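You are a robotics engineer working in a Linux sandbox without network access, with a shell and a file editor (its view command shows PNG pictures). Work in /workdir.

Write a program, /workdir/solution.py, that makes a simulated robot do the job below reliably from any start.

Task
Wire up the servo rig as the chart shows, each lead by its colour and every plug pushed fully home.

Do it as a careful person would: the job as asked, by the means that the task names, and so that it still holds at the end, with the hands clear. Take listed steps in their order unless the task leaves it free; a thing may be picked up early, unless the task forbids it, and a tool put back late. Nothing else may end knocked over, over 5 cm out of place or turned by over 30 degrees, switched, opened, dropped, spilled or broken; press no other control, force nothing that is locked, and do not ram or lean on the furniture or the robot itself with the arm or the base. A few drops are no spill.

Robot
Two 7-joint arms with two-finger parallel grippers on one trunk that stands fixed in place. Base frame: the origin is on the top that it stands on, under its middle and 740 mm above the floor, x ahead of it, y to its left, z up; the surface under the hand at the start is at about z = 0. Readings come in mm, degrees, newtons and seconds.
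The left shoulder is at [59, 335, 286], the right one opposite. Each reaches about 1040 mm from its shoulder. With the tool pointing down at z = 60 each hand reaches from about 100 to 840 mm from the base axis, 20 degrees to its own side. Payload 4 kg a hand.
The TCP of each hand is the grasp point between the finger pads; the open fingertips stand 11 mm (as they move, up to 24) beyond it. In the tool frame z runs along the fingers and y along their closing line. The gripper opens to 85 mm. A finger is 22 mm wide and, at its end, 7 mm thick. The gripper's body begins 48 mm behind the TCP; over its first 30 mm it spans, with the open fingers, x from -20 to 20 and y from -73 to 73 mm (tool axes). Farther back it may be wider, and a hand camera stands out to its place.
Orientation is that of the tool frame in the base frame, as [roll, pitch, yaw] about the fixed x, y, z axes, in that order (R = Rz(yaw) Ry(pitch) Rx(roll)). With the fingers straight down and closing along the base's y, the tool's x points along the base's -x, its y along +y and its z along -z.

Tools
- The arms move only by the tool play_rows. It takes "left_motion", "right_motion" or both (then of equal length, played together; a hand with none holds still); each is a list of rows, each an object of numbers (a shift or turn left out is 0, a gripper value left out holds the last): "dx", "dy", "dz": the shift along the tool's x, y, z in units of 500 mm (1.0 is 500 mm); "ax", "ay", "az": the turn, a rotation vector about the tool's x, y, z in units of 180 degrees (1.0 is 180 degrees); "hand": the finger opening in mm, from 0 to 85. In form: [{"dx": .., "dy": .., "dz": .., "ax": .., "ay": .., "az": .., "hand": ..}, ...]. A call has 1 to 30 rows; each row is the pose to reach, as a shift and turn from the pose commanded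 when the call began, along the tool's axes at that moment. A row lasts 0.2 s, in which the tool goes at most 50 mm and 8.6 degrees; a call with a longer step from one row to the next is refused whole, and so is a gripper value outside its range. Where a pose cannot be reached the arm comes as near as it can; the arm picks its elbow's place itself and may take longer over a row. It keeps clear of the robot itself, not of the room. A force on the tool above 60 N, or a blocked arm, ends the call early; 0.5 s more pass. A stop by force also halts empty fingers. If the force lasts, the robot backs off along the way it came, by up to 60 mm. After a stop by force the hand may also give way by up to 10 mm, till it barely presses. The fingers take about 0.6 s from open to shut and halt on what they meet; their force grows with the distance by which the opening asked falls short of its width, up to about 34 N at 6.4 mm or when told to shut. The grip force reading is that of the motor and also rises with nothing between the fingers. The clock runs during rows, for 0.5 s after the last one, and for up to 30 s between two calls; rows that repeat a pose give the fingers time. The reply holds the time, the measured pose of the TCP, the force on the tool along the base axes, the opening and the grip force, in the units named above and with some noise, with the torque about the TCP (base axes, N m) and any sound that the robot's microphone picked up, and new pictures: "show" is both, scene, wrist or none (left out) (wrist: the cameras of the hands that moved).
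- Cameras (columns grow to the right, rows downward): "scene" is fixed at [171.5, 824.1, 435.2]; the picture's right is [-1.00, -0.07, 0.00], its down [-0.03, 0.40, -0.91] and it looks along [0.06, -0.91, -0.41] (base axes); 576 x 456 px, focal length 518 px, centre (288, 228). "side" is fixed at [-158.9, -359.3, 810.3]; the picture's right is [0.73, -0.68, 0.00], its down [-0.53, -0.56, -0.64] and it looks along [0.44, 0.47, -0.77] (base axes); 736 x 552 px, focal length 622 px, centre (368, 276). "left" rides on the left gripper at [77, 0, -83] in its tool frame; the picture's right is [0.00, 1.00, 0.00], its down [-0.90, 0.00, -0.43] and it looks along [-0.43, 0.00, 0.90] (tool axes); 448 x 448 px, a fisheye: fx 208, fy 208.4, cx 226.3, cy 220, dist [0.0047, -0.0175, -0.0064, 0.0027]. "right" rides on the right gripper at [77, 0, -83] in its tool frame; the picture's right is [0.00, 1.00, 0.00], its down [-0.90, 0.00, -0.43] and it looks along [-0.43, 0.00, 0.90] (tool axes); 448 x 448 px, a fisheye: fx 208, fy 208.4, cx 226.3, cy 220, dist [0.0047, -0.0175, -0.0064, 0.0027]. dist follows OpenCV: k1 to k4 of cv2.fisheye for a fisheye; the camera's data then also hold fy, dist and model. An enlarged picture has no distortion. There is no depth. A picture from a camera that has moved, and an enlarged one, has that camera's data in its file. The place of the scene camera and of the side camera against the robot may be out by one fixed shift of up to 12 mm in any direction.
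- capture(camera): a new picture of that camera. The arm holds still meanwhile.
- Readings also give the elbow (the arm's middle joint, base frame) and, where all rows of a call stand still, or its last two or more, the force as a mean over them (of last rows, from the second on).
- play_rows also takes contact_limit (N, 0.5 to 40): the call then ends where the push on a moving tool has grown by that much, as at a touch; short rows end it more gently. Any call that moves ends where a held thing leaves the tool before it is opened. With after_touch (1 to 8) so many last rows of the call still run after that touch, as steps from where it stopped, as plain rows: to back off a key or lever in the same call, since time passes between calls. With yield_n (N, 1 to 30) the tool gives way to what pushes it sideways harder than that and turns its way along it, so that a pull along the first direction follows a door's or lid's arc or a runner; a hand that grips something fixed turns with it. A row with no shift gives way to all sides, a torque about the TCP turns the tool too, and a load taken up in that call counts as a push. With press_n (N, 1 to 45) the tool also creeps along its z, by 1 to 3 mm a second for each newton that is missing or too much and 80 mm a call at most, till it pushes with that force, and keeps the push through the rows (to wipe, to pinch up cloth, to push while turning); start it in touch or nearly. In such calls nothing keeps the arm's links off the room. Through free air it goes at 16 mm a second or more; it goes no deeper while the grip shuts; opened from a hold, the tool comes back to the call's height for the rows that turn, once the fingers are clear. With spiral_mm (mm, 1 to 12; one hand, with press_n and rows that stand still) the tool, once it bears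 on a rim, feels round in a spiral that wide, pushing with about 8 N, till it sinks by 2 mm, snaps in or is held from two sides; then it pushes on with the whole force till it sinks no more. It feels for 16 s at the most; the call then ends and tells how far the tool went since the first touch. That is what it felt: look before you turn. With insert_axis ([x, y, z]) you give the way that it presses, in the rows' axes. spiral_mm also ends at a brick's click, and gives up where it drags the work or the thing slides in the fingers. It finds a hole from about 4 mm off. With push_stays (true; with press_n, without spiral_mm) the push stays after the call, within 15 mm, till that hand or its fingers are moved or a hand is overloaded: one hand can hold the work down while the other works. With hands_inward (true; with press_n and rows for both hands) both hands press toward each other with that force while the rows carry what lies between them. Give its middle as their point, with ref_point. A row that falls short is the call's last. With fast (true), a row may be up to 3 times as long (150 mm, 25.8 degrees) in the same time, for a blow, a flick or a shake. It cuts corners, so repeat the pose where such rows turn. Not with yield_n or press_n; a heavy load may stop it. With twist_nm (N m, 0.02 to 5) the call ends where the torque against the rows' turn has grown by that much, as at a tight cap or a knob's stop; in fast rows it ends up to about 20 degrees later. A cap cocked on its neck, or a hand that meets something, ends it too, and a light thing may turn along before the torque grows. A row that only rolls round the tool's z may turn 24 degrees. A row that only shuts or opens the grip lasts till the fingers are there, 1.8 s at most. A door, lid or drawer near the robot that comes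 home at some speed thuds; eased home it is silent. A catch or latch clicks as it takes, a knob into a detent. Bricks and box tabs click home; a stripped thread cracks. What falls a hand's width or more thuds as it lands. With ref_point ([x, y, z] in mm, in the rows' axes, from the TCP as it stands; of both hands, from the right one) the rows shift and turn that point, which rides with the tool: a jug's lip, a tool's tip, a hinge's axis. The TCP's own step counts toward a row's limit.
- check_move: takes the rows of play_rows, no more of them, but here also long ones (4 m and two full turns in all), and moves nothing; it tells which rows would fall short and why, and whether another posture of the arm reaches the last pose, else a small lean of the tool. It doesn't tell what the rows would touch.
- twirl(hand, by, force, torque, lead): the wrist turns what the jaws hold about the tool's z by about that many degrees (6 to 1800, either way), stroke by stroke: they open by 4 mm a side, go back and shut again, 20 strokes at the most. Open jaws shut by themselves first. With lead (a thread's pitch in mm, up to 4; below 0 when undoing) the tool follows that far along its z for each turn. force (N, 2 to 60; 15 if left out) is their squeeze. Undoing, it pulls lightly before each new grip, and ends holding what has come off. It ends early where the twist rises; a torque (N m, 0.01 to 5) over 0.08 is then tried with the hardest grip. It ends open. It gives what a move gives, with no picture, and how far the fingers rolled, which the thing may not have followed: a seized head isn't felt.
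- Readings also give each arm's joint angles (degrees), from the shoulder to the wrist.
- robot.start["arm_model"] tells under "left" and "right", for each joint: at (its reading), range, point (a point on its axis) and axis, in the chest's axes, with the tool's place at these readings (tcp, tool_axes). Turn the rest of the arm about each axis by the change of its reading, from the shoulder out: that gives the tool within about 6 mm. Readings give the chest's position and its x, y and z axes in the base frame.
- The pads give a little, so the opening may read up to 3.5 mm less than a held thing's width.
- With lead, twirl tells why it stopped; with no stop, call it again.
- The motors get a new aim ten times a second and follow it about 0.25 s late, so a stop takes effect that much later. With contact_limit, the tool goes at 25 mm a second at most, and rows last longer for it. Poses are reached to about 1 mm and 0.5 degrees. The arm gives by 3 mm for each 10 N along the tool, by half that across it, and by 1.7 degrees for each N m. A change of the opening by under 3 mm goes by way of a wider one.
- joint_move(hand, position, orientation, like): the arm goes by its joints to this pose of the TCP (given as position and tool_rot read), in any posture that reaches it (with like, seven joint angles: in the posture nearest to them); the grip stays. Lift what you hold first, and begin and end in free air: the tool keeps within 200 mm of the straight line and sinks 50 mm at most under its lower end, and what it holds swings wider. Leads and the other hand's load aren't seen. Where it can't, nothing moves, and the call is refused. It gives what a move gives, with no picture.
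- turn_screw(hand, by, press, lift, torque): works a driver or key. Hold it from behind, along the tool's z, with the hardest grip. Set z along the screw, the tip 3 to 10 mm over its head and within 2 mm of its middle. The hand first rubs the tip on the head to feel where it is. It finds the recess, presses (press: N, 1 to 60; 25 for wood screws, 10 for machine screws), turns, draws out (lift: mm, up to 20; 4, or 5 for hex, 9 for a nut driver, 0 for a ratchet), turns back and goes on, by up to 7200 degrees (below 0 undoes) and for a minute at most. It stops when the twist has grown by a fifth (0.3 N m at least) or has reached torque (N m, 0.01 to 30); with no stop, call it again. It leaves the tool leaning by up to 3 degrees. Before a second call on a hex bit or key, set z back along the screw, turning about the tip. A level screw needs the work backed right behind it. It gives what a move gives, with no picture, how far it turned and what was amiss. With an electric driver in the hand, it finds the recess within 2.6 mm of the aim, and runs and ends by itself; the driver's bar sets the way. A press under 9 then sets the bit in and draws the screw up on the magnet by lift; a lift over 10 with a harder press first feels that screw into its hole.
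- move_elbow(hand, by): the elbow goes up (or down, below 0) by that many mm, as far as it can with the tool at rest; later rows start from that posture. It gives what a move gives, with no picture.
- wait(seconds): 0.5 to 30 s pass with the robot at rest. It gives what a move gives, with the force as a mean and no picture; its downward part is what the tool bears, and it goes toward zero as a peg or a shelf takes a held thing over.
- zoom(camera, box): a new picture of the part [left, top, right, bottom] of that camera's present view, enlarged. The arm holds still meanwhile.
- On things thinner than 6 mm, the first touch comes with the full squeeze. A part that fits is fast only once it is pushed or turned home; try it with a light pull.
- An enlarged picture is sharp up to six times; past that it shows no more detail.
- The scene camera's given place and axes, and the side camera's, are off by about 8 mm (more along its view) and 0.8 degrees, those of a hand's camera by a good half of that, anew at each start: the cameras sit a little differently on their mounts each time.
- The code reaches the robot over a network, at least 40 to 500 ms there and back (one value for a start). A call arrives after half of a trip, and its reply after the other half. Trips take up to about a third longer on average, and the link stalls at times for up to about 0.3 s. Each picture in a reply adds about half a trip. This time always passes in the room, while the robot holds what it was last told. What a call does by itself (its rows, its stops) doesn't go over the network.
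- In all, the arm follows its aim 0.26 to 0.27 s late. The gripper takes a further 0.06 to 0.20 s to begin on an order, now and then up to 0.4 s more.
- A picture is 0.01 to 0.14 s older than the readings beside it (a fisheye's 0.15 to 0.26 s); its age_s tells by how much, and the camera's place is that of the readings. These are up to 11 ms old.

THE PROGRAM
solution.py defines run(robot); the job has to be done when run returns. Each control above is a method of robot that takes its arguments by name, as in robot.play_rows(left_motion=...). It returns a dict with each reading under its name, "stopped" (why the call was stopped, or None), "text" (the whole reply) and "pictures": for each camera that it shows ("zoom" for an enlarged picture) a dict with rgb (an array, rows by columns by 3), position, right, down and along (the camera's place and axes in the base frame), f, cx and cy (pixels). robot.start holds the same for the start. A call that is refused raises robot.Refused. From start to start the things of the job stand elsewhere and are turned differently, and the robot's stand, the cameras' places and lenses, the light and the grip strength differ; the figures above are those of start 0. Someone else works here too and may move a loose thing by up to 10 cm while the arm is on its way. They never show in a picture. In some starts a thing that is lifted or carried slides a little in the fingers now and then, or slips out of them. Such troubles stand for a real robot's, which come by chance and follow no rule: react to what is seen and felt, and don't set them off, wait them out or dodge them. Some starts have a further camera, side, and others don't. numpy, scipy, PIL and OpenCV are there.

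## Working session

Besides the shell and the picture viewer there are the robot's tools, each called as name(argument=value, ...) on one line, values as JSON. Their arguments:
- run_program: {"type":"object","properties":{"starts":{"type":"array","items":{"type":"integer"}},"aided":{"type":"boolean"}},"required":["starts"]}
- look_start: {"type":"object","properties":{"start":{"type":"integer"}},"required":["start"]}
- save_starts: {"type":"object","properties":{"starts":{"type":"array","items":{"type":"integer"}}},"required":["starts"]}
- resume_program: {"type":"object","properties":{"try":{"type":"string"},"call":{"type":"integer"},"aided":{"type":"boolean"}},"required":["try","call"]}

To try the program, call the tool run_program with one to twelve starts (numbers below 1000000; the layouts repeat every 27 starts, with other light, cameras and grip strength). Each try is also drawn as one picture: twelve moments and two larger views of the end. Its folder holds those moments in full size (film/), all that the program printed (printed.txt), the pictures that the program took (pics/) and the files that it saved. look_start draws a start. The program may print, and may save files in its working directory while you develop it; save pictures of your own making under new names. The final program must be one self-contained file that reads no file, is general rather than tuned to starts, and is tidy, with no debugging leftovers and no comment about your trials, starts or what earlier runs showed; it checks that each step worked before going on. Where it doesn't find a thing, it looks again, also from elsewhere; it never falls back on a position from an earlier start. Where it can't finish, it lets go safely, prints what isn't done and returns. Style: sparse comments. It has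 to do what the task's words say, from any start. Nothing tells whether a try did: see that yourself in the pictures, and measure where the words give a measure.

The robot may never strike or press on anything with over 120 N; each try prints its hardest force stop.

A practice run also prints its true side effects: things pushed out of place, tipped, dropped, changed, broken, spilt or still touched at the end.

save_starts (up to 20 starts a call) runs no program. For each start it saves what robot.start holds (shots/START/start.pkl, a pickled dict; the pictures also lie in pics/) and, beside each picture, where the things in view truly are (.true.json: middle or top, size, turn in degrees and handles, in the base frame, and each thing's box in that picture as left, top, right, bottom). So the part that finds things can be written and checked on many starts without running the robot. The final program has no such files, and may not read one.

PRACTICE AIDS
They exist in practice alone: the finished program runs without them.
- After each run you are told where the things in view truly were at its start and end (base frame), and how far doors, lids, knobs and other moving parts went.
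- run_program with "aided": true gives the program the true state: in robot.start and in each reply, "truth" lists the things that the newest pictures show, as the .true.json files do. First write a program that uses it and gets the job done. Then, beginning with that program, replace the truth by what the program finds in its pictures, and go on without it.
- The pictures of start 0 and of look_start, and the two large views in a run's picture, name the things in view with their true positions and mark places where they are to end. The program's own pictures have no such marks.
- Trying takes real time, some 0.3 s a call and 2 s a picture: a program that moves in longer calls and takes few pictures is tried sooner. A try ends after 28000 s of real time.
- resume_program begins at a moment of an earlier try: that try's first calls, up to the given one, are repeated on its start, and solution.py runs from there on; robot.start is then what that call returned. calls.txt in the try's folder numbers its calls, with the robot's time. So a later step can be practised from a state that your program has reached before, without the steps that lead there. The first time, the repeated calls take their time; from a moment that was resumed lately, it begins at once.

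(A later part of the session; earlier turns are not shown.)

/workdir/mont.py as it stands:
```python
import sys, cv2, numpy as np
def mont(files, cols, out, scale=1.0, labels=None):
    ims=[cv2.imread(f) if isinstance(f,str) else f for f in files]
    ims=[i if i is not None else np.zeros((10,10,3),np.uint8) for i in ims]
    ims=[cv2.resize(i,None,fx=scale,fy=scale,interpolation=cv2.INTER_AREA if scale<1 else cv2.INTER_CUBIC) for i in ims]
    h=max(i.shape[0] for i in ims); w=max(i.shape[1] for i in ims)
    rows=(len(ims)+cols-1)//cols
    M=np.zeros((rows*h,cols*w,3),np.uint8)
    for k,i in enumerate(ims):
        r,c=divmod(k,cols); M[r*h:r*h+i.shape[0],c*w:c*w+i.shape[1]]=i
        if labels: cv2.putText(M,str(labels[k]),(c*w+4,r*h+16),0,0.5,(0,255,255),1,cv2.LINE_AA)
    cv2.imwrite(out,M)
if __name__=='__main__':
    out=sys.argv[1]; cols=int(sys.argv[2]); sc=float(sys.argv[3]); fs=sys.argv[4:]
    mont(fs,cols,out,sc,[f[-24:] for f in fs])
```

View /workdir/v/a.png

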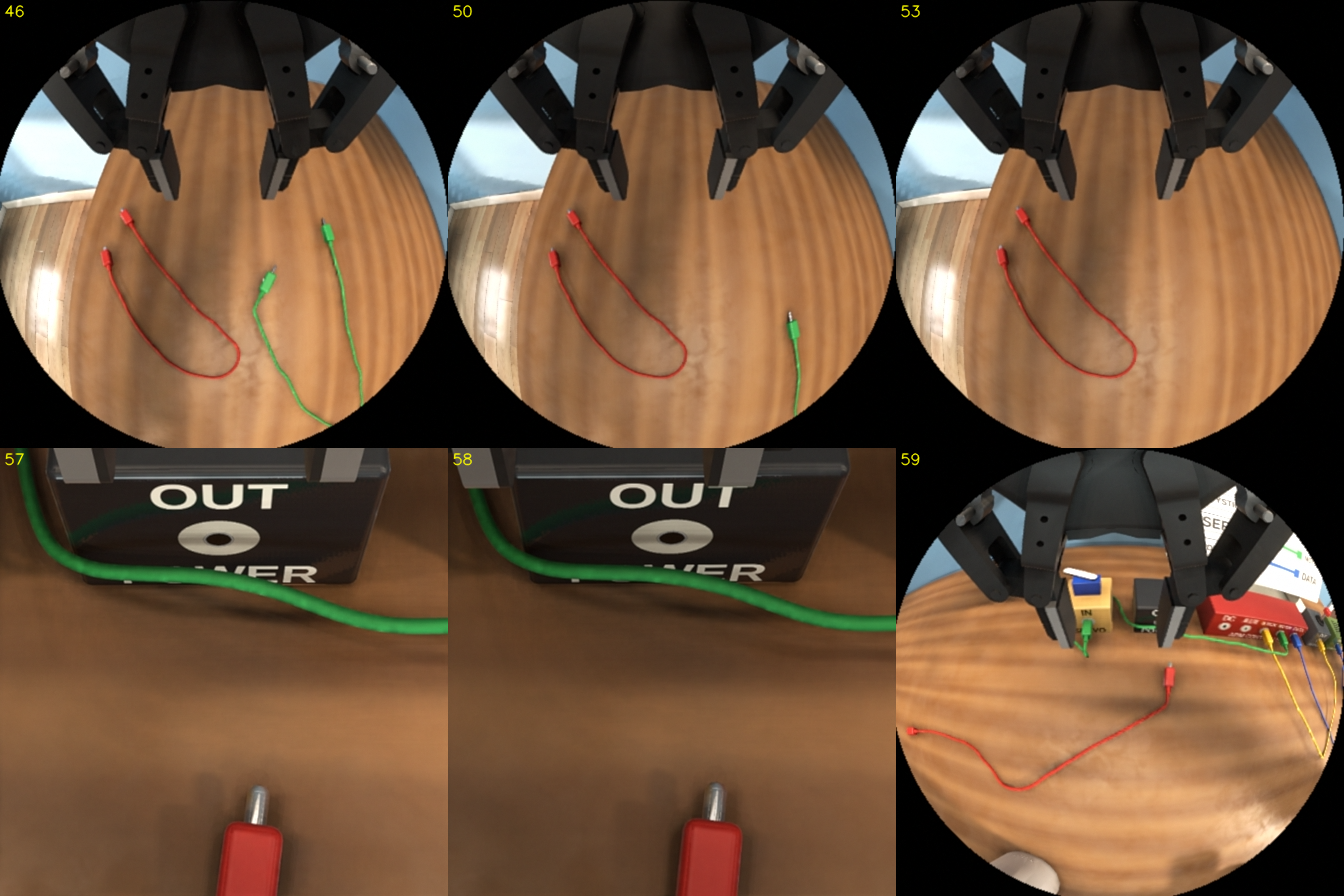

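```bash
cd /workdir && cat src/b_vis.py src/c_rig.py src/d_arm.py
```

```text
class View:
    """A hand camera's picture, with the camera's place corrected by the measured mount error."""

    def __init__(self, pic, mount=(0.0,) * 6):
        self.pic, self.rgb = pic, pic['rgb']
        u, _, vt = np.linalg.svd(np.stack([pic['right'], pic['down'], pic['along']], 1))
        self.eye = np.asarray(pic['position'], float) + u @ vt @ mount[:3]
        self.axes = u @ vt @ Rot.from_rotvec(mount[3:], degrees=True).as_matrix()

    def project(self, points):
        pic = self.pic
        x, y, z = np.moveaxis((np.asarray(points, float) - self.eye) @ self.axes, -1, 0)
        if pic.get('model') == 'fisheye':
            r = np.hypot(x, y) + 1e-9
            t = np.arctan2(r, z)
            s = t * np.polyval([*pic['dist'][::-1], 1.0], t * t) / r
        else:
            s = 1 / np.maximum(z, 1e-3)
        return np.stack([pic['cx'] - 0.5 + pic['f'] * x * s, pic['cy'] - 0.5 + pic.get('fy', pic['f']) * y * s], -1)

    def sample(self, grid):
        uv = np.clip(self.project(grid), -9, 9999).astype(np.float32)
        return cv2.remap(self.rgb, uv[..., 0], uv[..., 1], cv2.INTER_LINEAR)

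    def whiteness(self, points):
        u, v = np.moveaxis(self.project(points), -1, 0)
        return ndimage.map_coordinates(self.rgb.min(2).astype(np.float32), [v, u], order=1)


def lattice(origin, down, across, rows, columns):
    i, j = np.mgrid[:rows, :columns][..., None]
    return np.asarray(origin, float) + i * np.asarray(down, float) + j * np.asarray(across, float)


def chroma(rgb):
    level = np.log(rgb.astype(np.float32) + 6)
    return level[..., ::2] - level[..., 1:2]


def tints(rgb, wood):
    """For each lead, how far each pixel departs from the table's colour toward the lead's."""
    u, v = np.moveaxis(chroma(rgb) - wood, -1, 0)
    hue = (np.degrees(np.arctan2(v, u)) + 50) % 360 - 50
    hue[(hue > 150) & (rgb[..., 0] > 225)] = 250  # overexposed yellow leans to green
    warmth = u + 0.5 * v
    strength = {'red': warmth / 0.2, 'yellow': -warmth / 0.17, 'green': -warmth / 0.28,
                'blue': (v - u) / 1.5 / (wood[0] - wood[1])}
    return {colour: np.where((hue > lead.hue[0]) & (hue <= lead.hue[1]) & (rgb.max(-1) > 20), strength[colour], 0)
            for colour, lead in LEADS.items()}


def block(along, across):
    a, b = (np.linspace(lo, hi, max(2, int((hi - lo) / 1.8) + 1)) for lo, hi in (along, across))
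    return np.stack(np.meshgrid(a, b), -1).reshape(-1, 2)


def mirrored(along, across):
    points = block(along, across)
    return np.concatenate([points, points * [1, -1]])


def placed(points, at, yaw):
    """Points given along and across a plug, on the table. Takes arrays of places too."""
    return np.asarray(at, float)[..., None, :] + points @ np.array([heading(yaw), heading(yaw + 90)])


Plug = namedtuple('Plug', 'at yaw score')


class Plan:
    """A picture redrawn as a map of the table, with one layer for each lead."""

    def __init__(self, view, rig, centre, reach, height=THICK / 2):
        self.eye, self.origin, self.scale = view.eye, np.asarray(centre[:2], float) - reach, max(0.4, reach / 235)
        count = int(2 * reach / self.scale)
        self.grid = lattice([*self.origin, height], [self.scale, 0, 0], [0, self.scale, 0], count, count)
        rgb = view.sample(self.grid)
        self.seen = rig.on_table(self.grid) & ndimage.binary_erosion(rgb.max(-1) > 8, iterations=3)
        self.rgb = cv2.GaussianBlur(rgb, (0, 0), 0.7)
        warm = self.seen & (self.rgb[..., 0] > 1.15 * self.rgb[..., 2])
        if warm.mean() < 0.03:
            raise Trouble('the table is not in view')
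        self.wood = np.median(chroma(self.rgb[warm]), 0)
        self.layers = {}
        for colour, tint in tints(self.rgb, self.wood).items():
            tint = (tint * self.seen).astype(np.float32)
            full = np.clip(cv2.dilate(tint, self.disc(5)), 1.6, 3.0)
            self.layers[colour] = np.clip(2.5 * tint / full - 0.75, 0, 1)

    def disc(self, radius):
        return cv2.getStructuringElement(cv2.MORPH_ELLIPSE, (2 * round(radius / self.scale) + 1,) * 2)

    def mask(self, colour):
        return (self.layers[colour] > 0.5).astype(np.uint8)

    def read(self, layer, points):
        return ndimage.map_coordinates(layer, np.moveaxis((points - self.origin) / self.scale, -1, 0), order=1)

    def likeness(self, colour, at, yaw):
        """How well a plug's outline, swollen by the slant of the view, fits at these places."""
        half = LEADS[colour].width / 2
        slant = (at - self.eye[:2]) @ np.array([heading(yaw), heading(yaw + 90)]).T / self.eye[2]
        swell = 0.4 * THICK * np.abs(slant)[..., None, :]

        def mean(*parts):
            points = np.concatenate(parts)
            points = points + swell * np.clip(points / [BODY / 2, half], -1, 1)
            return self.read(self.layers[colour], placed(points, at, yaw)).mean(-1)
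        body = mean(block((-12.5, 12.5), (1 - half, half - 1)))
        tail = mean(block((-30, -16), (-1, 1)))
        around = mean(mirrored((-13, 13), (half + 1, half + 4)), mirrored((-22, -15), (5, half)))
        ahead = mean(block((14.5, 22), (1 - half, half - 1)))
        return body + 0.3 * tail - 0.5 * around - 0.5 * ahead - 0.3

    def plugs(self, colour, least):
        depth = cv2.distanceTransform(self.mask(colour), cv2.DIST_L2, 5) * self.scale
        skip = max(1, round(1.4 / self.scale))
        depth, seeds = depth[::skip, ::skip].ravel(), self.grid[::skip, ::skip, :2].reshape(-1, 2)
        seeds = seeds[np.argsort(-depth)[:min(1000, (depth > 3.5).sum())]]
        yaws = np.arange(-180, 180, 12.0)
        scores = np.stack([self.likeness(colour, seeds, yaw) for yaw in yaws], 1)
        found = []
        while scores.max(initial=0) > least - 0.2:
            i, k = np.unravel_index(scores.argmax(), scores.shape)
            start = np.r_[seeds[i], yaws[k]]
            fit = minimize(lambda p: -self.likeness(colour, p[:2], p[2]), start, method='Nelder-Mead',
                           options={'initial_simplex': start + np.diag([2, 2, 8, 0])[:, :3], 'xatol': 0.1})
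            if -fit.fun > least and all(distance(plug.at, fit.x) > 12 for plug in found):
                found.append(Plug(fit.x[:2], wrap(fit.x[2]), -fit.fun))
            own = placed(block((-20, 8), (0, 0)), fit.x[:2], fit.x[2])
            scores[np.linalg.norm(seeds[:, None] - np.r_[own, seeds[i:i + 1]], axis=2).min(1) < 9] = 0
        return sorted(found, key=lambda plug: -plug.score)

    def pieces(self, colour, other):
        """Into how many pieces a lead falls where it meets the other: more if it lies underneath."""
        _, labels, stats, _ = cv2.connectedComponentsWithStats(self.mask(colour))
        met = np.unique(labels[cv2.dilate(self.mask(other), self.disc(3)) > 0])
        return int((stats[met[met > 0], cv2.CC_STAT_AREA] * self.scale ** 2 > 25).sum())

    def room(self, colour, plug, back):
        """The width that other plugs leave free to the left and right of a plug, this far behind its middle."""
        bulk = sum(cv2.morphologyEx(self.mask(c), cv2.MORPH_OPEN, self.disc(4.5)) for c in LEADS)
        gaps = np.arange(5, 22, 0.5)

        def free(side):
            strip = lattice([0, side * (LEADS[colour].width / 2 + gaps[0])], [0, side * 0.5], [1, 0], len(gaps), 25)
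            taken = self.read(bulk, placed(strip - [back + 12, 0], plug.at, plug.yaw)).sum(1) > 1
            return gaps[taken].min(initial=gaps[-1])
        return np.array([free(1), free(-1)])

    def standout(self, colour, hole):
        """How far a plug's rear shoulders lie behind their place when it is home; inf if there is no plug."""
        half, gaps, yaws = LEADS[colour].width / 2, np.arange(-5, 16, 0.25), np.arange(-20, 21, 1.0)

        def mean(along, across):
            points = mirrored(along, np.add(across, half))
            return np.stack([self.read(self.layers[colour], placed(
                points, hole[:2] - np.outer(gaps + BODY + 3.5, heading(yaw)), yaw)).mean(-1) for yaw in yaws], 1)
        body, behind, beside = mean((0.3, 11), (-2.5, -1.5)), mean((-6, -0.3), (-2.5, -1.5)), mean((0.3, 11), (0.5, 3))
        i, k = np.unravel_index((body - behind - beside).argmax(), body.shape)
        if body[i, k] < 0.6 or body[i, k] - behind[i, k] < 0.3 or beside[i, k] > 0.5:
            return np.inf
        return gaps[i] + half * np.radians(abs(yaws[k]))


class Rig(namedtuple('Rig', 'front middle')):
    """The row of boxes: the x of their fronts and the y of the controller's middle."""

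    def socket(self, name):
        return np.array([self.front, self.middle + SOCKETS[name], SOCKET_Z])

    def rings(self):
        return np.array([self.socket(name) for name in SOCKETS])

    def on_table(self, points):
        x, y = points[..., 0], points[..., 1] - self.middle
        return (x > -110) & (x < np.where(y > 520, 600, self.front - 4)) & (y > -448) & (y < 1140)


def spokes(count):
    phase = np.linspace(0, 2 * np.pi, count, endpoint=False)
    return np.stack([0 * phase, np.cos(phase), np.sin(phase)], 1)


def match_row(view, guess, span):
    """Where the row of white socket rings seems to be in one picture."""
    shifts = lattice([-span, -span, 0], [3, 0, 0], [0, 3, 0], 2 * span // 3, 2 * span // 3).reshape(-1, 3)
    centres = (shifts[:, None] + guess.rings())[:, :, None]
    contrast = view.whiteness(centres + 6.5 * spokes(8)) - view.whiteness(centres + 14 * spokes(8))
    score = np.clip(np.percentile(contrast, 25, axis=-1), 0, 60).mean(-1)
    return Rig(*(guess + shifts[score.argmax(), :2]))


def fit_ring(view, centre):
    """The middle of a socket's ring from its rim, or None if the rim is not plain to see."""
    rays, radii = spokes(48), np.arange(7, 14, 0.1)
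    _, c, s = rays.T
    basis = np.stack([1 + 0 * c, c, s, c * c - s * s, c * s], 1)
    for _ in range(3):
        profile = view.whiteness(centre + rays[:, None] * radii[:, None])
        rim = radii[ndimage.gaussian_filter1d(profile, 5, axis=1, order=1).argmin(1)]
        fit = least_squares(lambda p: basis @ p - rim, [RING_RADIUS, 0, 0, 0, 0], loss='cauchy', f_scale=0.3)
        centre = centre + [0, *fit.x[1:3]]
    return centre if fit.fun.std() < 0.45 and abs(fit.x[0] - RING_RADIUS) < 1.5 else None


def sight_rings(view, rig):
    """The rings that a picture shows, as their numbers and their pixels."""
    rings = [fit_ring(view, centre) for centre in rig.rings()]
    numbers = [k for k, ring in enumerate(rings) if ring is not None]
    return numbers, view.project(np.reshape([rings[k] for k in numbers], (-1, 3)))


def fit_rig(sightings, guess):
    """The rig's place and both cameras' mount errors that best explain the rings seen."""
    def unpack(x):
        return Rig(*(guess + x[:2])), dict(zip(SIDE, x[2:].reshape(2, 6)))

    def misfit(x):
        rig, mounts = unpack(x)
        misses = [(View(pic, mounts[name]).project(rig.rings()[numbers]) - pixels).ravel()
                  for name, pic, numbers, pixels in sightings]
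        return np.concatenate(misses + [mount / [50, 50, 50, 5, 5, 5] for mount in mounts.values()])
    for name in SIDE:
        if sum(len(numbers) for seer, _, numbers, _ in sightings if seer == name) < 9:
            raise Trouble(f'the {name} camera saw too few sockets')
    fit = least_squares(misfit, np.zeros(14), loss='soft_l1', f_scale=0.2)
    if np.median(np.abs(fit.fun)) > 0.6:
        raise Trouble('the pictures of the sockets do not agree')
    return unpack(fit.x)


def needed_lean(radius, height):
    """The least outward lean of the tool, in radians, at which elbow and wrist stay in range."""
    lean = np.radians(np.arange(-40, 100, 0.25))
    out, up = radius - HAND * np.sin(lean), height + HAND * np.cos(lean) - SHOULDER[2]
    span = np.hypot(out, up)
    corner = np.arccos(np.clip((FOREARM ** 2 + span ** 2 - UPPER_ARM ** 2) / (2 * FOREARM * span), -1, 1))
    wrist = np.degrees(np.pi - lean - np.arctan2(out, up) - corner)
    excess = np.maximum(span - 700, 0) + np.maximum(250 - span, 0) + 5 * np.maximum(wrist - 105, 0)
    return lean[(excess + np.abs(lean)).argmin()]


class Link:
    """Passes calls to the robot and keeps the newest readings and the sounds heard."""

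    def __init__(self, robot):
        self.robot, self.state, self.heard = robot, robot.start, ''

    def call(self, control, **arguments):
        try:
            reply = getattr(self.robot, control)(**arguments)
        except self.robot.Refused as refusal:
            raise Trouble(f'{control} was refused: {refusal}') from None
        self.state = {**self.state, **reply}
        self.heard += ' ' + str(reply.get('heard', ''))
        return reply


class Arm:
    """An arm with its gripper and camera. A pose is (x, y, z, yaw)."""

    def __init__(self, link, name):
        self.link, self.name, self.side = link, name, SIDE[name]
        self.base = SHOULDER[:2] * [1, self.side]
        self.mount, self.lag, self.yaw, self.holding = np.zeros(6), 0.0, 0.0, False
        self.overhang = np.inf
        self.first = link.state['pictures'][name], self.position, self.turn

    def read(self, what):
        return np.array(self.link.state[f'{self.name}_{what}'], float)

    @property
    def position(self):
        return self.read('position')

    @property
    def turn(self):
        return Rot.from_euler('xyz', self.read('tool_rot'), degrees=True)

    def bearing(self, point):
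        return direction(point[:2] - self.base)

    def posture(self, pose):
        """The tool as upright as the arm's reach allows, with the wrist kept back from the overhang."""
        lean = np.r_[heading(self.bearing(pose) - 90), 0] * needed_lean(distance(pose, self.base), pose[2])
        duck = np.arcsin(np.clip((pose[0] - self.overhang) / HAND, 0, 0.7))
        return Rot.from_rotvec([0, -duck, 0]) * Rot.from_rotvec(lean) * tool(pose[3])

    def unwound(self, pose, last):
        """The pose with its yaw on a turn that the wrist can reach, as near as may be to the last yaw."""
        yaws = last + wrap(pose[3] - last) + np.array([0, -360, 360, -720, 720])
        twists = self.side * (yaws - self.bearing(pose))
        return np.r_[pose[:3], yaws[(twists > -25) & (twists < 360)][0]]

    def play(self, rows, **options):
        stopped = self.link.call('play_rows', **{f'{self.name}_motion': rows}, **options)['stopped']
        if self.holding and self.read('opening') < 9:
            self.holding = False
            raise Trouble('the plug has slipped from the fingers')
        return stopped

    def follow(self, points, turns, hand=None, rest=0, **options):
        """Rows count from the commanded pose, which the measured one lags by a little."""
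        back = self.turn.inv()
        steps = np.c_[back.apply(points - self.position - self.lag) / 500, (back * turns).as_rotvec() / np.pi]
        rows = [dict(zip(ROW_KEYS, step), **({} if hand is None else {'hand': float(hand)})) for step in steps.tolist()]
        self.lag = 0.0
        stopped = self.play(rows + rows[-1:] * rest, **options)
        if not stopped:
            self.lag = np.clip(0.6 * (points[-1] - self.position), -4, 4)
        return stopped

    def feel(self, point, turn, step, limit, rest=0):
        """Goes straight to the point, turning in the first half, or until it meets something; tells whether it did."""
        count = int(np.clip(np.ceil(np.linalg.norm(point - self.position) / step), 4, 28))
        share = np.arange(1, count + 1) / count
        points = self.position + np.outer(share, point - self.position)
        turns = Slerp([0, 1], Rot.concatenate([self.turn, turn]))(np.minimum(2 * share, 1))
        return bool(self.follow(points, turns, rest=rest, contact_limit=limit))

    def route(self, poses):
        """A fine path through the poses that keeps off the arm's own base."""
        path, end = [], np.r_[self.position, self.yaw]
        for mark in poses:
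            start, end = end, self.unwound(np.array(mark, float), end[3])
            least = min(245, distance(start, self.base), distance(end, self.base))
            for pose in np.linspace(start, end, 60):
                pose[:2], bearing = clear_of(self.base, least, pose), self.bearing(pose)
                pose[3] = bearing + self.side * np.clip(self.side * (pose[3] - bearing), -30, 365)
                path.append(pose)

    def travel(self, *poses, step=40.0, gentle=False, hand=None, rest=0):
        """Moves through the poses; gently, every call eases in and out so that a hanging lead stays calm."""
        path = self.route(poses)
        turns = Rot.concatenate([self.turn] + [self.posture(pose) for pose in path[1:]])
        effort = np.maximum(np.linalg.norm(np.diff(path[:, :3], axis=0), axis=1) / step,
                            angle(turns[:-1], turns[1:]) / 7)
        effort = np.r_[0, np.cumsum(effort + 1e-6)]
        rows = effort[-1] * (np.pi / 2 if gentle else 1)
        calls = int(np.ceil(rows / (29 if gentle else 25)))
        count = max(int(np.ceil(rows / calls)), 14 if gentle else 1)
        share = np.arange(1, count + 1) / count
        if gentle:
            share = (1 - np.cos(np.pi * share)) / 2
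        for k in range(calls):
            when = (k + share) / calls * effort[-1]
            way = np.stack([np.interp(when, effort, column) for column in path.T], 1)
            aims = Slerp(effort, turns)(np.minimum(when, effort[-1]))
            try:
                stopped = self.follow(way[:, :3], aims, hand, rest if k == calls - 1 else 0)
            finally:
                self.yaw = way[angle(aims, self.turn).argmin(), 3]
            if stopped or np.linalg.norm(self.position - way[-1, :3]) > 12 or angle(aims[-1], self.turn) > 9:
                raise Trouble(f'the {self.name} arm stopped short')

    def grip(self, opening):
        self.holding = False
        self.play([{'hand': float(opening)}])
        return self.read('opening')

    def stow(self):
        """Goes to a pose beside the work, in a posture from which all of the table is in reach."""
        if self.side * self.position[1] < 300:
            with suppress(Trouble):
                self.travel([290, self.side * 330, 220, self.side * 45])
        self.link.call('joint_move', hand=self.name, position=[230, self.side * 600, 140],
                       orientation=[180, 0, 180 + self.side * 75], like=[-58, 18, 0, 127, 0, 35, 163])
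        self.lag, self.yaw = 0.0, self.side * 75

    def look(self):
        return View(self.link.call('capture', camera=self.name)['pictures'][self.name], self.mount)

    def zoom(self, point, reach):
        pic, position, turn = self.first
        around = np.r_[point[:2], THICK / 2] + reach * np.roll(spokes(8), -1, 1)
        pixels = View(pic, self.mount).project((turn * self.turn.inv()).apply(around - self.position) + position)
        size = len(pic['rgb'])
        half = int(np.clip(np.ptp(pixels, axis=0).max() / 2, 36, 130))
        u, v = np.clip((pixels.min(0) + pixels.max(0)) / 2, half, size - half).astype(int).tolist()
        reply = self.link.call('zoom', camera=self.name, box=[u - half, v - half, u + half, v + half])
        return View(reply['pictures']['zoom'], self.mount)
```

```bash
cd /workdir && cat dev.py kv.py lg.sh pick.py chaos.py; ls runs | tail -15; ls runs/032_start190818 runs/032_start190818/film
```

```text
# ---- development only ----
import pickle, functools, time, traceback
np.set_printoptions(precision=1, suppress=True, linewidth=220)
_n, _calls, _truth = [0], [0], [None]
def log(*a):
    with open('log.txt', 'a') as f: print(*a, file=f)
_call = Link.call
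def _logged(self, control, **kw):
    _calls[0] += 1
    try: r = _call(self, control, **kw)
    except Trouble as t:
        log(f'  #{_calls[0]} REFUSED', t); raise
    name = kw.get('hand') or kw.get('camera') or ('left' if 'left_motion' in kw else 'right')
    s = self.state
    if control in ('capture', 'zoom'):
        if name not in SIDE: return r
        _n[0] += 1; pic = r['pictures'][name if control == 'capture' else 'zoom']
        job = _job[0]
        pickle.dump(dict(pic=pic, arm=name, mount=job.arms[name].mount, rig=tuple(job.rig) if job.rig else None, truth=r.get('truth'), box=kw.get('box'),
                         state={k: v for k, v in s.items() if k not in ('pictures', 'arm_model', 'truth')}), open(f'k{_n[0]:03d}.pkl', 'wb'))
        log(f'  #{_calls[0]} [k{_n[0]:03d}]', name, control, kw.get('box', ''), r.get('heard', ''), ' '.join(
            f"{t['name'][0]}{[round(x) for x in t['centre']]}/{wrap(t['yaw'] + 90):.0f},{t['tilt']}" for t in r.get('truth') or [] if 'plug' in t['name']))
    else:
        g = lambda w: np.array(s[f'{name}_{w}'])
        log(f'  #{_calls[0]} {s["clock"]:.0f}s {name[0]}', control if control != 'play_rows' else len(kw[name + '_motion']), g('position'), g('tool_rot').round(), 'F', g('ft_force').round(), 'o', g('opening'), g('grip_force'),
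            'J', g('joint angles').round().astype(int), 'HEARD ' + r['heard'] if r.get('heard') else '', 'STOP ' + r['stopped'][:110] if r['stopped'] else '')
    return r
Link.call = _logged
def _short(v):
    if isinstance(v, Arm): return v.name
    if isinstance(v, Plug): return f'P({v.at[0]:.1f},{v.at[1]:.1f}/{v.yaw:.0f} {v.score:.2f})'
    if isinstance(v, (list, tuple)) and not isinstance(v, Rig): return '[' + ' '.join(map(_short, v[:6])) + ']'
    if isinstance(v, (Plan, View)) or callable(v): return type(v).__name__
    if isinstance(v, float): return f'{v:.2f}'
    return str(v)[:80].replace('\n', '')
def _trace(cls, name, enter=True):
    f = getattr(cls, name)
    @functools.wraps(f)
    def g(self, *a, **k):
        if enter: log('>', name, *map(_short, a))
        try: r = f(self, *a, **k)
        except Trouble as t:
            if not hasattr(t, 'logged'): log('!! TROUBLE in', name, t); t.logged = True
            raise
        if r is not None: log('<', name, *([] if enter else map(_short, a)), '=', _short(r))
        return r
    setattr(cls, name, g)
_job = [None]
_init = Job.__init__
def _new(self, robot):
    _job[0] = self; _init(self, robot)
Job.__init__ = _new
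for _name, _f in list(vars(Job).items()):
    if callable(_f) and not _name.startswith('_') and _name not in ('posts', 'lane', 'bay', 'close_up', 'use', 'missing', 'snapped', 'survey', 'attempt', 'work', 'loose', 'wire'): _trace(Job, _name)
for _name in ('plugs', 'pieces', 'room'):
    if hasattr(Plan, _name): _trace(Plan, _name, False)
def resumed(robot, run, name, wired=()):
    import glob
    K = [pickle.load(open(f, 'rb')) for f in sorted(glob.glob(f'/workdir/runs/{run}/k*.pkl'))]
    class R: pass
    r = R(); r.start = dict(robot.start); r.Refused = robot.Refused
    firsts = {n: next(k for k in K if k['arm'] == n and k['box'] is None) for n in SIDE}
    r.start['pictures'] = {n: firsts[n]['pic'] for n in SIDE}
    job = Job(r); job.link.robot = robot
    for n, a in job.arms.items():
        s = firsts[n]['state']
        a.first = firsts[n]['pic'], np.array(s[n + '_position']), Rot.from_euler('xyz', s[n + '_tool_rot'], degrees=True)
        a.mount = [k for k in K if k['arm'] == n][-1]['mount']
        a.yaw = a.unwound(np.r_[a.position, direction(a.turn.apply([-1, 0, 0]))], a.bearing(a.position) + a.side * (179 - a.read('joint angles')[6]))[3]
    job.rig = Rig(*K[-1]['rig']); job.arm = job.arms[name]; job.wired = set(wired)
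    job.expected = {c: [250, 0] for c in LEADS}
    return job
def true_plug(job, colour, tag=''):
    a = job.arm; r = job.link.robot.capture(camera=a.name)
    t = min([t for t in r['truth'] if colour + ' plug' in t['name']], key=lambda t: np.linalg.norm(t['centre'] - a.position))
    log('TRUE', tag, 'tilt', t['tilt'], 'yaw', round(wrap(t['yaw'] + 90)), 'at', np.array(t['centre']), 'in hand', a.turn.inv().apply(t['centre'] - a.position), 'tcp', a.position, 'F', a.read('ft_force'), a.read('opening'), a.read('grip_force'))
    return t
_grasp = Job.grasp
def _g(self, colour, plug):
    h = _grasp(self, colour, plug)
    if self.link.state.get('truth'):
        try: true_plug(self, colour, 'held')
        except ValueError: pass
    return h
Job.grasp = _g
import sys,pickle,glob,cv2
from mont import mont
d=sys.argv[1]; d=d if '/' in d else sorted(glob.glob(f'runs/*{d}*'))[-1]
ims=[];lab=[]
for k in sys.argv[4:]:
    if k.endswith('png'): ims.append(cv2.imread(d+'/'+k))
    else: ims.append(pickle.load(open(f'{d}/k{int(k):03d}.pkl','rb'))['pic']['rgb'][::-1,::-1,::-1].copy())
    lab.append(k)
mont(ims,int(sys.argv[2]),'v/a.png',float(sys.argv[3]),lab)
#!/bin/bash
# lg.sh run-pattern : troubles of a run
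for d in $(ls -d /workdir/runs/*$1); do echo -n "$(basename $d): "; grep "^!!\|^> shift\|^> plug_in\|REFUSED\|HEARD\|^< push = False\|^> nudge\|^> roll\|STOP.*held from two\|STOP.*60 N" $d/log.txt | sed 's/.*held from two.*/spiral/' | grep -v "HEARD snap \(STOP\|$\)" | sed 's/ \[[^]]*\] F .*HEARD/ HEARD/; s/ STOP.*//; s/\[\[.*//; s/^> plug_in [a-z]* /+/; s/^> shift /~/;s/TROUBLE in //' | cut -c1-100 | awk '/^[+~]/{h=$0;next}{printf "%s %s | ", h, $0; h=""}'; echo; done
import sys,random
random.seed(int(sys.argv[1]))
print([27*random.randrange(5000,37000)+int(l) for l in sys.argv[2:]])

_rng = [None]
_play = Arm.play
def _chaos(self, rows, **options):
    if _rng[0] is None: _rng[0] = np.random.default_rng(int(abs(self.position.sum()) * 10))
    if self.holding and not _quiet[0] and len(rows) > 2 and 'press_n' not in options and _rng[0].random() < 0.05:
        k = int(_rng[0].integers(1, len(rows)))
        _play(self, rows[:k], **options)
        log('!! CHAOS drop at', self.position)
        _play(self, [{'hand': 30.0}]); return _play(self, [{'hand': 0.0}])
    return _play(self, rows, **options)
Arm.play = _chaos
_quiet = [False]
_wire = Job.wire
def _w(job):
    _wire(job); _quiet[0] = True
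    for k in _rng[0].choice(8, 2, replace=False):
        colour, socket = WIRING[k]
        if socket not in job.wired: continue
        arm, hole = job.use(LEADS[colour].arm), job.rig.socket(socket)
        job.standout(colour, hole)
        if not job.seize(colour, hole, 0): continue
        x0 = arm.position[0]
        for pull in range(4, 14):
            arm.feel(arm.position - [pull, 0, 0], arm.turn, 1, 39, rest=1)
            if arm.position[0] < x0 - 1.5: break
        arm.feel(np.r_[x0 - _rng[0].uniform(2, 6), arm.position[1:]], arm.turn, 1, 39, rest=1)
        job.let_go(colour); log('!! CHAOS pull', socket); true_plug(job, colour, 'pulled')
Job.wire = _w
031_start4280
031_start4311
031_start4342
032_start190818
032_start239326
032_start253873
032_start360678
032_start532672
032_start552805
032_start573340
032_start638597
032_start808269
032_start810733
032_start844784
032_start884737
runs/032_start190818:
calls.txt
film
film.png
k001.pkl
k002.pkl
k003.pkl
k004.pkl
k005.pkl
k006.pkl
k007.pkl
k008.pkl
k009.pkl
k010.pkl
k011.pkl
k012.pkl
k013.pkl
k014.pkl
k015.pkl
k016.pkl
k017.pkl
k018.pkl
k019.pkl
k020.pkl
k021.pkl
k022.pkl
k023.pkl
k024.pkl
k025.pkl
k026.pkl
k027.pkl
k028.pkl
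k029.pkl
k030.pkl
k031.pkl
k032.pkl
k033.pkl
k034.pkl
k035.pkl
k036.pkl
k037.pkl
k038.pkl
k039.pkl
k040.pkl
k041.pkl
k042.pkl
k043.pkl
k044.pkl
k045.pkl
k046.pkl
k047.pkl
k048.pkl
k049.pkl
k050.pkl
k051.pkl
k052.pkl
k053.pkl
k054.pkl
k055.pkl
k056.pkl
k057.pkl
k058.pkl
k059.pkl
k060.pkl
k061.pkl
k062.pkl
k063.pkl
k064.pkl
k065.pkl
k066.pkl
k067.pkl
k068.pkl
k069.pkl
k070.pkl
k071.pkl
k072.pkl
k073.pkl
k074.pkl
k075.pkl
k076.pkl
k077.pkl
k078.pkl
k079.pkl
k080.pkl
k081.pkl
k082.pkl
k083.pkl
k084.pkl
k085.pkl
k086.pkl
k087.pkl
k088.pkl
k089.pkl
k090.pkl
k091.pkl
k092.pkl
k093.pkl
k094.pkl
k095.pkl
k096.pkl
k097.pkl
k098.pkl
k099.pkl
k100.pkl
k101.pkl
k102.pkl
k103.pkl
k104.pkl
k105.pkl
k106.pkl
k107.pkl
k108.pkl
k109.pkl
k110.pkl
k111.pkl
k112.pkl
k113.pkl
k114.pkl
k115.pkl
k116.pkl
k117.pkl
k118.pkl
k119.pkl
k120.pkl
k121.pkl
k122.pkl
k123.pkl
k124.pkl
k125.pkl
k126.pkl
k127.pkl
k128.pkl
k129.pkl
k130.pkl
k131.pkl
k132.pkl
k133.pkl
k134.pkl
k135.pkl
k136.pkl
k137.pkl
k138.pkl
k139.pkl
k140.pkl
k141.pkl
k142.pkl
k143.pkl
k144.pkl
k145.pkl
k146.pkl
k147.pkl
k148.pkl
k149.pkl
k150.pkl
k151.pkl
k152.pkl
k153.pkl
k154.pkl
k155.pkl
k156.pkl
k157.pkl
k158.pkl
k159.pkl
k160.pkl
k161.pkl
k162.pkl
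k163.pkl
k164.pkl
k165.pkl
k166.pkl
k167.pkl
k168.pkl
k169.pkl
k170.pkl
k171.pkl
k172.pkl
k173.pkl
k174.pkl
k175.pkl
k176.pkl
k177.pkl
k178.pkl
k179.pkl
k180.pkl
k181.pkl
k182.pkl
k183.pkl
k184.pkl
k185.pkl
k186.pkl
k187.pkl
k188.pkl
k189.pkl
k190.pkl
k191.pkl
k192.pkl
k193.pkl
k194.pkl
k195.pkl
k196.pkl
k197.pkl
k198.pkl
k199.pkl
k200.pkl
k201.pkl
k202.pkl
k203.pkl
k204.pkl
k205.pkl
k206.pkl
k207.pkl
k208.pkl
k209.pkl
k210.pkl
k211.pkl
k212.pkl
k213.pkl
k214.pkl
k215.pkl
k216.pkl
k217.pkl
k218.pkl
k219.pkl
k220.pkl
k221.pkl
k222.pkl
k223.pkl
k224.pkl
k225.pkl
k226.pkl
k227.pkl
k228.pkl
k229.pkl
k230.pkl
k231.pkl
k232.pkl
k233.pkl
k234.pkl
k235.pkl
k236.pkl
k237.pkl
k238.pkl
k239.pkl
k240.pkl
k241.pkl
k242.pkl
k243.pkl
k244.pkl
k245.pkl
k246.pkl
k247.pkl
k248.pkl
k249.pkl
k250.pkl
k251.pkl
k252.pkl
k253.pkl
k254.pkl
k255.pkl
k256.pkl
k257.pkl
k258.pkl
k259.pkl
k260.pkl
k261.pkl
k262.pkl
k263.pkl
k264.pkl
k265.pkl
k266.pkl
k267.pkl
k268.pkl
k269.pkl
k270.pkl
k271.pkl
k272.pkl
k273.pkl
k274.pkl
k275.pkl
k276.pkl
k277.pkl
k278.pkl
k279.pkl
k280.pkl
k281.pkl
k282.pkl
log.txt
pics
printed.txt
solution.py

runs/032_start190818/film:
00_0s.png
01_70s.png
02_171s.png
03_277s.png
04_437s.png
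05_826s.png
06_1029s.png
07_1423s.png
08_1756s.png
09_2160s.png
10_2945s.png
11_3107s.png
```

View /workdir/runs/032_start190818/film/05_826s.png

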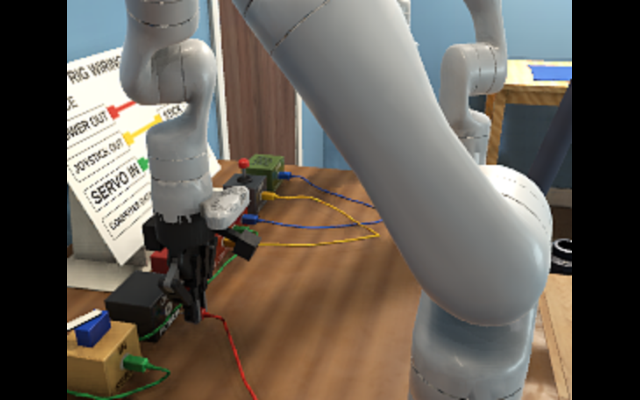

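```bash
cd /workdir && n=$(grep -n "^> plug_in green SERVO" runs/032_start190818/log.txt | head -1 | cut -d: -f1); sed -n "$n,+125p" runs/032_start190818/log.txt | sed 's/ J \[[^]]*\]//' | cut -c1-190
```

```text
> plug_in green SERVO
> take green function
> find green
  #209 511s r 8 [ 289.7 -331.   220.3] [-180.   -0.  135.] F [0. 0. 0.] o 27.5 0.1  
  #210 515s r joint_move [ 229.6 -600.4  139.4] [180.  -0. 105.] F [ 1. -1. -0.] o 27.5 0.0  
  #211 518s l 9 [179.9 899.9 199.8] [180.   0. -90.] F [-1. -0. -0.] o 49.5 0.1  
  #212 [k046] left capture   
< plugs green 0.45 = [P(241.8,873.7/60 0.91) P(346.9,945.3/94 0.90)]
  #213 [k047] left zoom [124, 103, 242, 221]  
< plugs green 0.50 = [P(241.4,873.2/60 0.98)]
  #214 [k048] left zoom [77, 162, 173, 258]  
< plugs green 0.50 = [P(346.1,945.2/96 0.95)]
< find = [P(241.4,873.2/60 0.98) P(346.1,945.2/96 0.95)]
> grasp green P(241.4,873.2/60 0.98)
> hover green P(241.4,873.2/60 0.98)
  #215 522s l 6 [240.7 872.5 120.5] [-180.   -0. -120.] F [-0.  0.  1.] o 27.6 0.0  
  #216 [k049] left zoom [161, 134, 289, 262]  
< plugs green 0.50 = [P(241.5,874.0/60 1.00)]
< hover = [Plan P(241.5,874.0/60 1.00)]
< room green P(241.5,874.0/60 1.00) 4 = [21.5 21.5]
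  #217 524s l 3 [239.9 870.4  55.6] [ 180.    0. -120.] F [-0.  0.  1.] o 27.6 0.1  
  #218 526s l 5 [241.4 873.2  31.6] [-180.  -10. -120.] F [1. 0. 0.] o 27.6 0.1  
  #219 527s l 1 [241.5 873.3  31.9] [-180.  -10. -120.] F [-0.  0.  0.] o 13.9 7.5  
  #220 532s l 19 [241.1 873.   27.7] [-180.    1. -119.] F [-1. -1. 12.] o 13.9 11.1  
  #221 533s l 1 [241.2 873.2  27.5] [-180.    0. -119.] F [ 0. -2. 13.] o 13.9 39.9  
  #222 534s l 1 [238.6 869.4  44.4] [-180.   -0. -120.] F [ 0. -0.  0.] o 13.9 39.9  
< grasp = [17.00 20.50 True]
< take = [17.00 20.50 True]
> carry [387.2 250.   50.5]
  #223 538s l 16 [355.6 563.  168.3] [-180.   -0. -120.] F [-1. -0.  0.] o 13.9 39.9  
  #224 543s l 16 [385.6 250.8  48.6] [ 180.   -0. -180.] F [-0. -0. -1.] o 13.9 40.0  
  #225 545s l 6 [398.6 249.6  49.5] [-180.    0.  180.] F [0. 0. 1.] o 13.9 40.3  
  #226 546s l 4 [407.6 250.6  49.4] [180.   0. 180.] F [-0. -0. -0.] o 13.9 40.3  
> push [428.2 250.   50.5]
  #227 550s l 18 [416.  249.8  50.2] [ 180.   -0. -180.] F [-2.  0.  3.] o 13.9 40.4  STOP stopped in row 12 (left hand): the force on the tool changed by as much as was asked; the commanded
  #228 554s l 5 [429.2 250.4  52. ] [-180.   -3.  180.] F [-2. -1.  0.] o 13.9 39.9 HEARD snap STOP stopped in row 5 (left hand): it sank and bears again, or is held from two sides; the comm
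  #229 556s l 7 [429.3 250.5  52.2] [-180.   -3.  180.] F [-2.  0. -1.] o 13.9 39.9  STOP stopped in row 7 (left hand): the force on the tool changed by as much as was asked; the commanded p
< push = True
> let_go green
  #230 557s l 1 [429.4 250.4  52.2] [-180.   -3.  180.] F [-0.  0.  0.] o 27.8 0.1  
  #231 559s l 4 [374.6 251.1 139.5] [ 180.    0. -180.] F [0. 0. 1.] o 27.8 0.0  
> plug_in green MOTOR
> take green function
> find green
  #232 564s l 19 [182.1 900.7 201.6] [180.  -0. -90.] F [-0. -0. -0.] o 49.5 0.1  
  #233 [k050] left capture   
< plugs green 0.45 = [P(357.5,792.4/98 0.91)]
  #234 [k051] left zoom [55, 65, 163, 173]  
< plugs green 0.50 = [P(357.7,792.4/98 0.98)]
< find = [P(357.7,792.4/98 0.98)]
> grasp green P(357.7,792.4/98 0.98)
> hover green P(357.7,792.4/98 0.98)
  #235 567s l 7 [359.8 791.5 119.8] [180.   0. -82.] F [-0. -0.  0.] o 27.6 0.0  
  #236 [k052] left zoom [161, 132, 293, 264]  
< plugs green 0.50 = [P(357.2,793.7/99 1.00)]
< hover = [Plan P(357.2,793.7/99 1.00)]
< room green P(357.2,793.7/99 1.00) 4 = [21.5 21.5]
  #237 569s l 3 [359.8 789.4  55.3] [-180.    0.  -81.] F [-1.  0.  0.] o 27.6 0.0  
  #238 571s l 5 [357.4 792.9  31.7] [180. -10. -81.] F [ 0. -0. -1.] o 27.6 0.1  
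  #239 573s l 1 [357.5 792.8  32.2] [180. -10. -81.] F [-0.  1.  1.] o 14.1 7.4  
  #240 577s l 19 [358.6 792.2  25.6] [-180.    0.  -81.] F [-3. -3. 14.] o 14.1 11.5  
  #241 578s l 1 [358.8 792.5  25.2] [-180.    0.  -81.] F [-2. -2. 13.] o 14.1 40.2  
  #242 580s l 1 [358.  789.4  45.9] [180.  -0. -81.] F [ 0.  1. -1.] o 14.1 40.4  
< grasp = [17.00 18.20 True]
< take = [17.00 18.20 True]
> carry [ 387.2 -105.    48.2]
  #243 585s l 21 [374.9 342.9 150.1] [ 180.   -0. -137.] F [0. 0. 1.] o 14.1 40.6  
  #244 590s l 21 [ 386.1 -103.9   46.6] [180.  -0. 180.] F [1. 3. 0.] o 14.1 40.7  
  #245 592s l 5 [ 398.2 -105.2   47.6] [-180.    0. -180.] F [-0.  1. -1.] o 14.1 40.5  
  #246 594s l 5 [ 407.8 -105.3   48.5] [-180.    0. -180.] F [0. 1. 0.] o 14.1 40.1  
> push [ 428.2 -105.    48.2]
  #247 598s l 18 [ 429.4 -105.    48.8] [180.  -0. 180.] F [-1.  2.  2.] o 14.1 40.1 HEARD snap STOP stopped in row 18 (left hand): the force on the tool changed by as much as was asked; the
< push = True
> let_go green
  #248 600s l 1 [ 429.5 -105.    47.4] [180.  -0. 180.] F [ 0. -0. -0.] o 27.9 0.1  
  #249 601s l 3 [ 373.8 -103.5  140.1] [-180.    0.  180.] F [-0.  0. -0.] o 27.9 0.0  
> plug_in red POWER
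> take red function
> find red
  #250 605s l 13 [293.  402.3 169.9] [ 180.   -0. -135.] F [-0. -0.  0.] o 49.4 0.1  
  #251 608s l 14 [178.8 898.8 198. ] [-180.   -0.  -90.] F [-0.  0.  0.] o 49.4 0.0  
  #252 [k053] left capture   
< plugs red 0.45 = [P(3.2,903.0/118 0.88) P(25.4,974.2/130 0.87)]
  #253 [k054] left zoom [284, 135, 386, 237]  
< plugs red 0.50 = [P(25.3,973.8/131 0.92) P(3.0,904.1/116 0.91)]
  #254 [k055] left zoom [271, 181, 361, 271]  
< plugs red 0.50 = [P(25.5,974.1/131 0.99) P(3.5,904.3/-62 0.59)]
< find = [P(3.0,904.1/116 0.91) P(25.5,974.1/131 0.99)]
> grasp red P(3.0,904.1/116 0.91)
> hover red P(3.0,904.1/116 0.91)
  #255 613s l 6 [  2.2 904.3 119.9] [-180.    0.  -64.] F [-0.  0. -1.] o 27.6 0.2  
  #256 [k056] left zoom [163, 132, 293, 262]  
< plugs red 0.50 = [P(5.8,904.2/119 0.99) P(32.4,966.2/131 0.59)]
< hover = [Plan P(5.8,904.2/119 0.99)]
< room red P(5.8,904.2/119 0.99) 4 = [21.5 21.5]
  #257 615s l 3 [  8.2 899.7  55.7] [180.  -0. -61.] F [ 0. -0.  1.] o 27.6 0.1  
  #258 617s l 5 [  6.  903.7  31.2] [-180.  -10.  -60.] F [ 0.  0. -0.] o 27.6 0.1  
  #259 618s l 1 [  6.  903.9  32. ] [-180.  -10.  -60.] F [ 0. -0. -1.] o 14.0 6.7  
  #260 623s l 19 [  7.7 902.4  26.8] [-180.    0.  -61.] F [ 0. -2. 13.] o 14.0 11.5  
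  #261 624s l 1 [  7.6 902.8  26.5] [-180.    0.  -61.] F [ 0. -3. 13.] o 14.0 39.7  
  #262 626s l 1 [  7.5 899.1  44.6] [180.  -0. -61.] F [ 0. -1. -1.] o 14.0 39.5  
< grasp = [17.00 19.50 True]
< take = [17.00 19.50 True]
> carry [392.2 140.   49.5]
  #263 630s l 21 [331.6 563.3 166. ] [-180.    0. -110.] F [ 0. -1. -0.] o 14.0 39.3  
  #264 636s l 21 [390.9 139.1  46.5] [-180.   -0.  180.] F [-1.  0.  0.] o 14.0 39.7  
  #265 638s l 6 [402.8 139.7  48.2] [ 180.    0. -180.] F [-1.  0.  0.] o 14.0 39.8  
  #266 640s l 5 [412.5 140.   49.1] [180.   0. 180.] F [ 0.  1. -0.] o 14.0 39.7  
> push [428.2 140.   49.5]
  #267 644s l 15 [426.5 140.2  48.9] [-180.   -1.  180.] F [-2.  0.  0.] o 14.0 39.5  STOP stopped in row 15 (left hand): the force on the tool changed by as much as was asked; the commanded
  #268 659s l 5 [427.6 140.3  50.3] [179.  -4. 179.] F [-3. -1. -1.] o 14.0 39.4  STOP stopped in row 5 (left hand): it sank and bears again, or is held from two sides; the commanded pose is
  #269 661s l 8 [427.9 140.4  50.6] [179.  -5. 178.] F [-3. -0. -1.] o 14.0 40.0  STOP stopped in row 8 (left hand): the force on the tool changed by as much as was asked; the commanded pose
< push = False
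> withdraw red [445.2 140.   30. ]
  #270 664s l 9 [404.1 139.9  50.4] [178.  -4. 179.] F [ 0. -1. -0.] o 14.0 39.7  
> lay red [360.2 140. ]
> carry [360.19 140.01 45]
  #271 666s l 7 [360.4 139.8  44.5] [-180.   -0.  180.] F [ 0. -1. -0.] o 14.0 39.5  
> put_down red
  #272 669s l 6 [361.2 138.8  27.7] [-180.   -0.  180.] F [-1.  0.  0.] o 14.0 39.4  STOP stopped in row 6 (left hand): the force on the tool changed by as much as was asked; the commanded p
  #273 670s l 1 [361.4 138.8  27.7] [-180.   -0.  180.] F [ 1. -0. -1.] o 27.6 0.1  
  #274 671s l 3 [359.7 141.  120.5] [-180.    0. -180.] F [-0.  0.  0.] o 27.6 0.0  
!! TROUBLE in plug_in the red plug did not go into POWER
> recover
  #275 673s l 1 [359.6 140.7 120.5] [-180.   -0.  180.] F [ 0. -0.  0.] o 30.2 0.2  
  #276 674s l 1 [359.1 141.6 130.1] [-180.    0.  180.] F [ 0. -0. -0.] o 30.2 0.0  
```

```bash
cd /workdir && cat mont.py && cat > ends.py <<'E'
import sys,glob,cv2
from mont import mont
ims=[];lab=[]
for d in sorted(glob.glob(f'runs/{sys.argv[1]}_*')):
    f=sorted(glob.glob(d+'/film/*.png'))[-1]; im=cv2.imread(f)
    ims.append(im[100:400,66:466]); s=int(d.split('start')[1]); lab.append(f'{s} L{s%27}')
mont(ims,4,'v/a.png',float(sys.argv[2]) if len(sys.argv)>2 else 1.0,lab)
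E
python ends.py 032
```

```text
import sys, cv2, numpy as np
def mont(files, cols, out, scale=1.0, labels=None):
    ims=[cv2.imread(f) if isinstance(f,str) else f for f in files]
    ims=[i if i is not None else np.zeros((10,10,3),np.uint8) for i in ims]
    ims=[cv2.resize(i,None,fx=scale,fy=scale,interpolation=cv2.INTER_AREA if scale<1 else cv2.INTER_CUBIC) for i in ims]
    h=max(i.shape[0] for i in ims); w=max(i.shape[1] for i in ims)
    rows=(len(ims)+cols-1)//cols
    M=np.zeros((rows*h,cols*w,3),np.uint8)
    for k,i in enumerate(ims):
        r,c=divmod(k,cols); M[r*h:r*h+i.shape[0],c*w:c*w+i.shape[1]]=i
        if labels: cv2.putText(M,str(labels[k]),(c*w+4,r*h+16),0,0.5,(0,255,255),1,cv2.LINE_AA)
    cv2.imwrite(out,M)
if __name__=='__main__':
    out=sys.argv[1]; cols=int(sys.argv[2]); sc=float(sys.argv[3]); fs=sys.argv[4:]
    mont(fs,cols,out,sc,[f[-24:] for f in fs])
```

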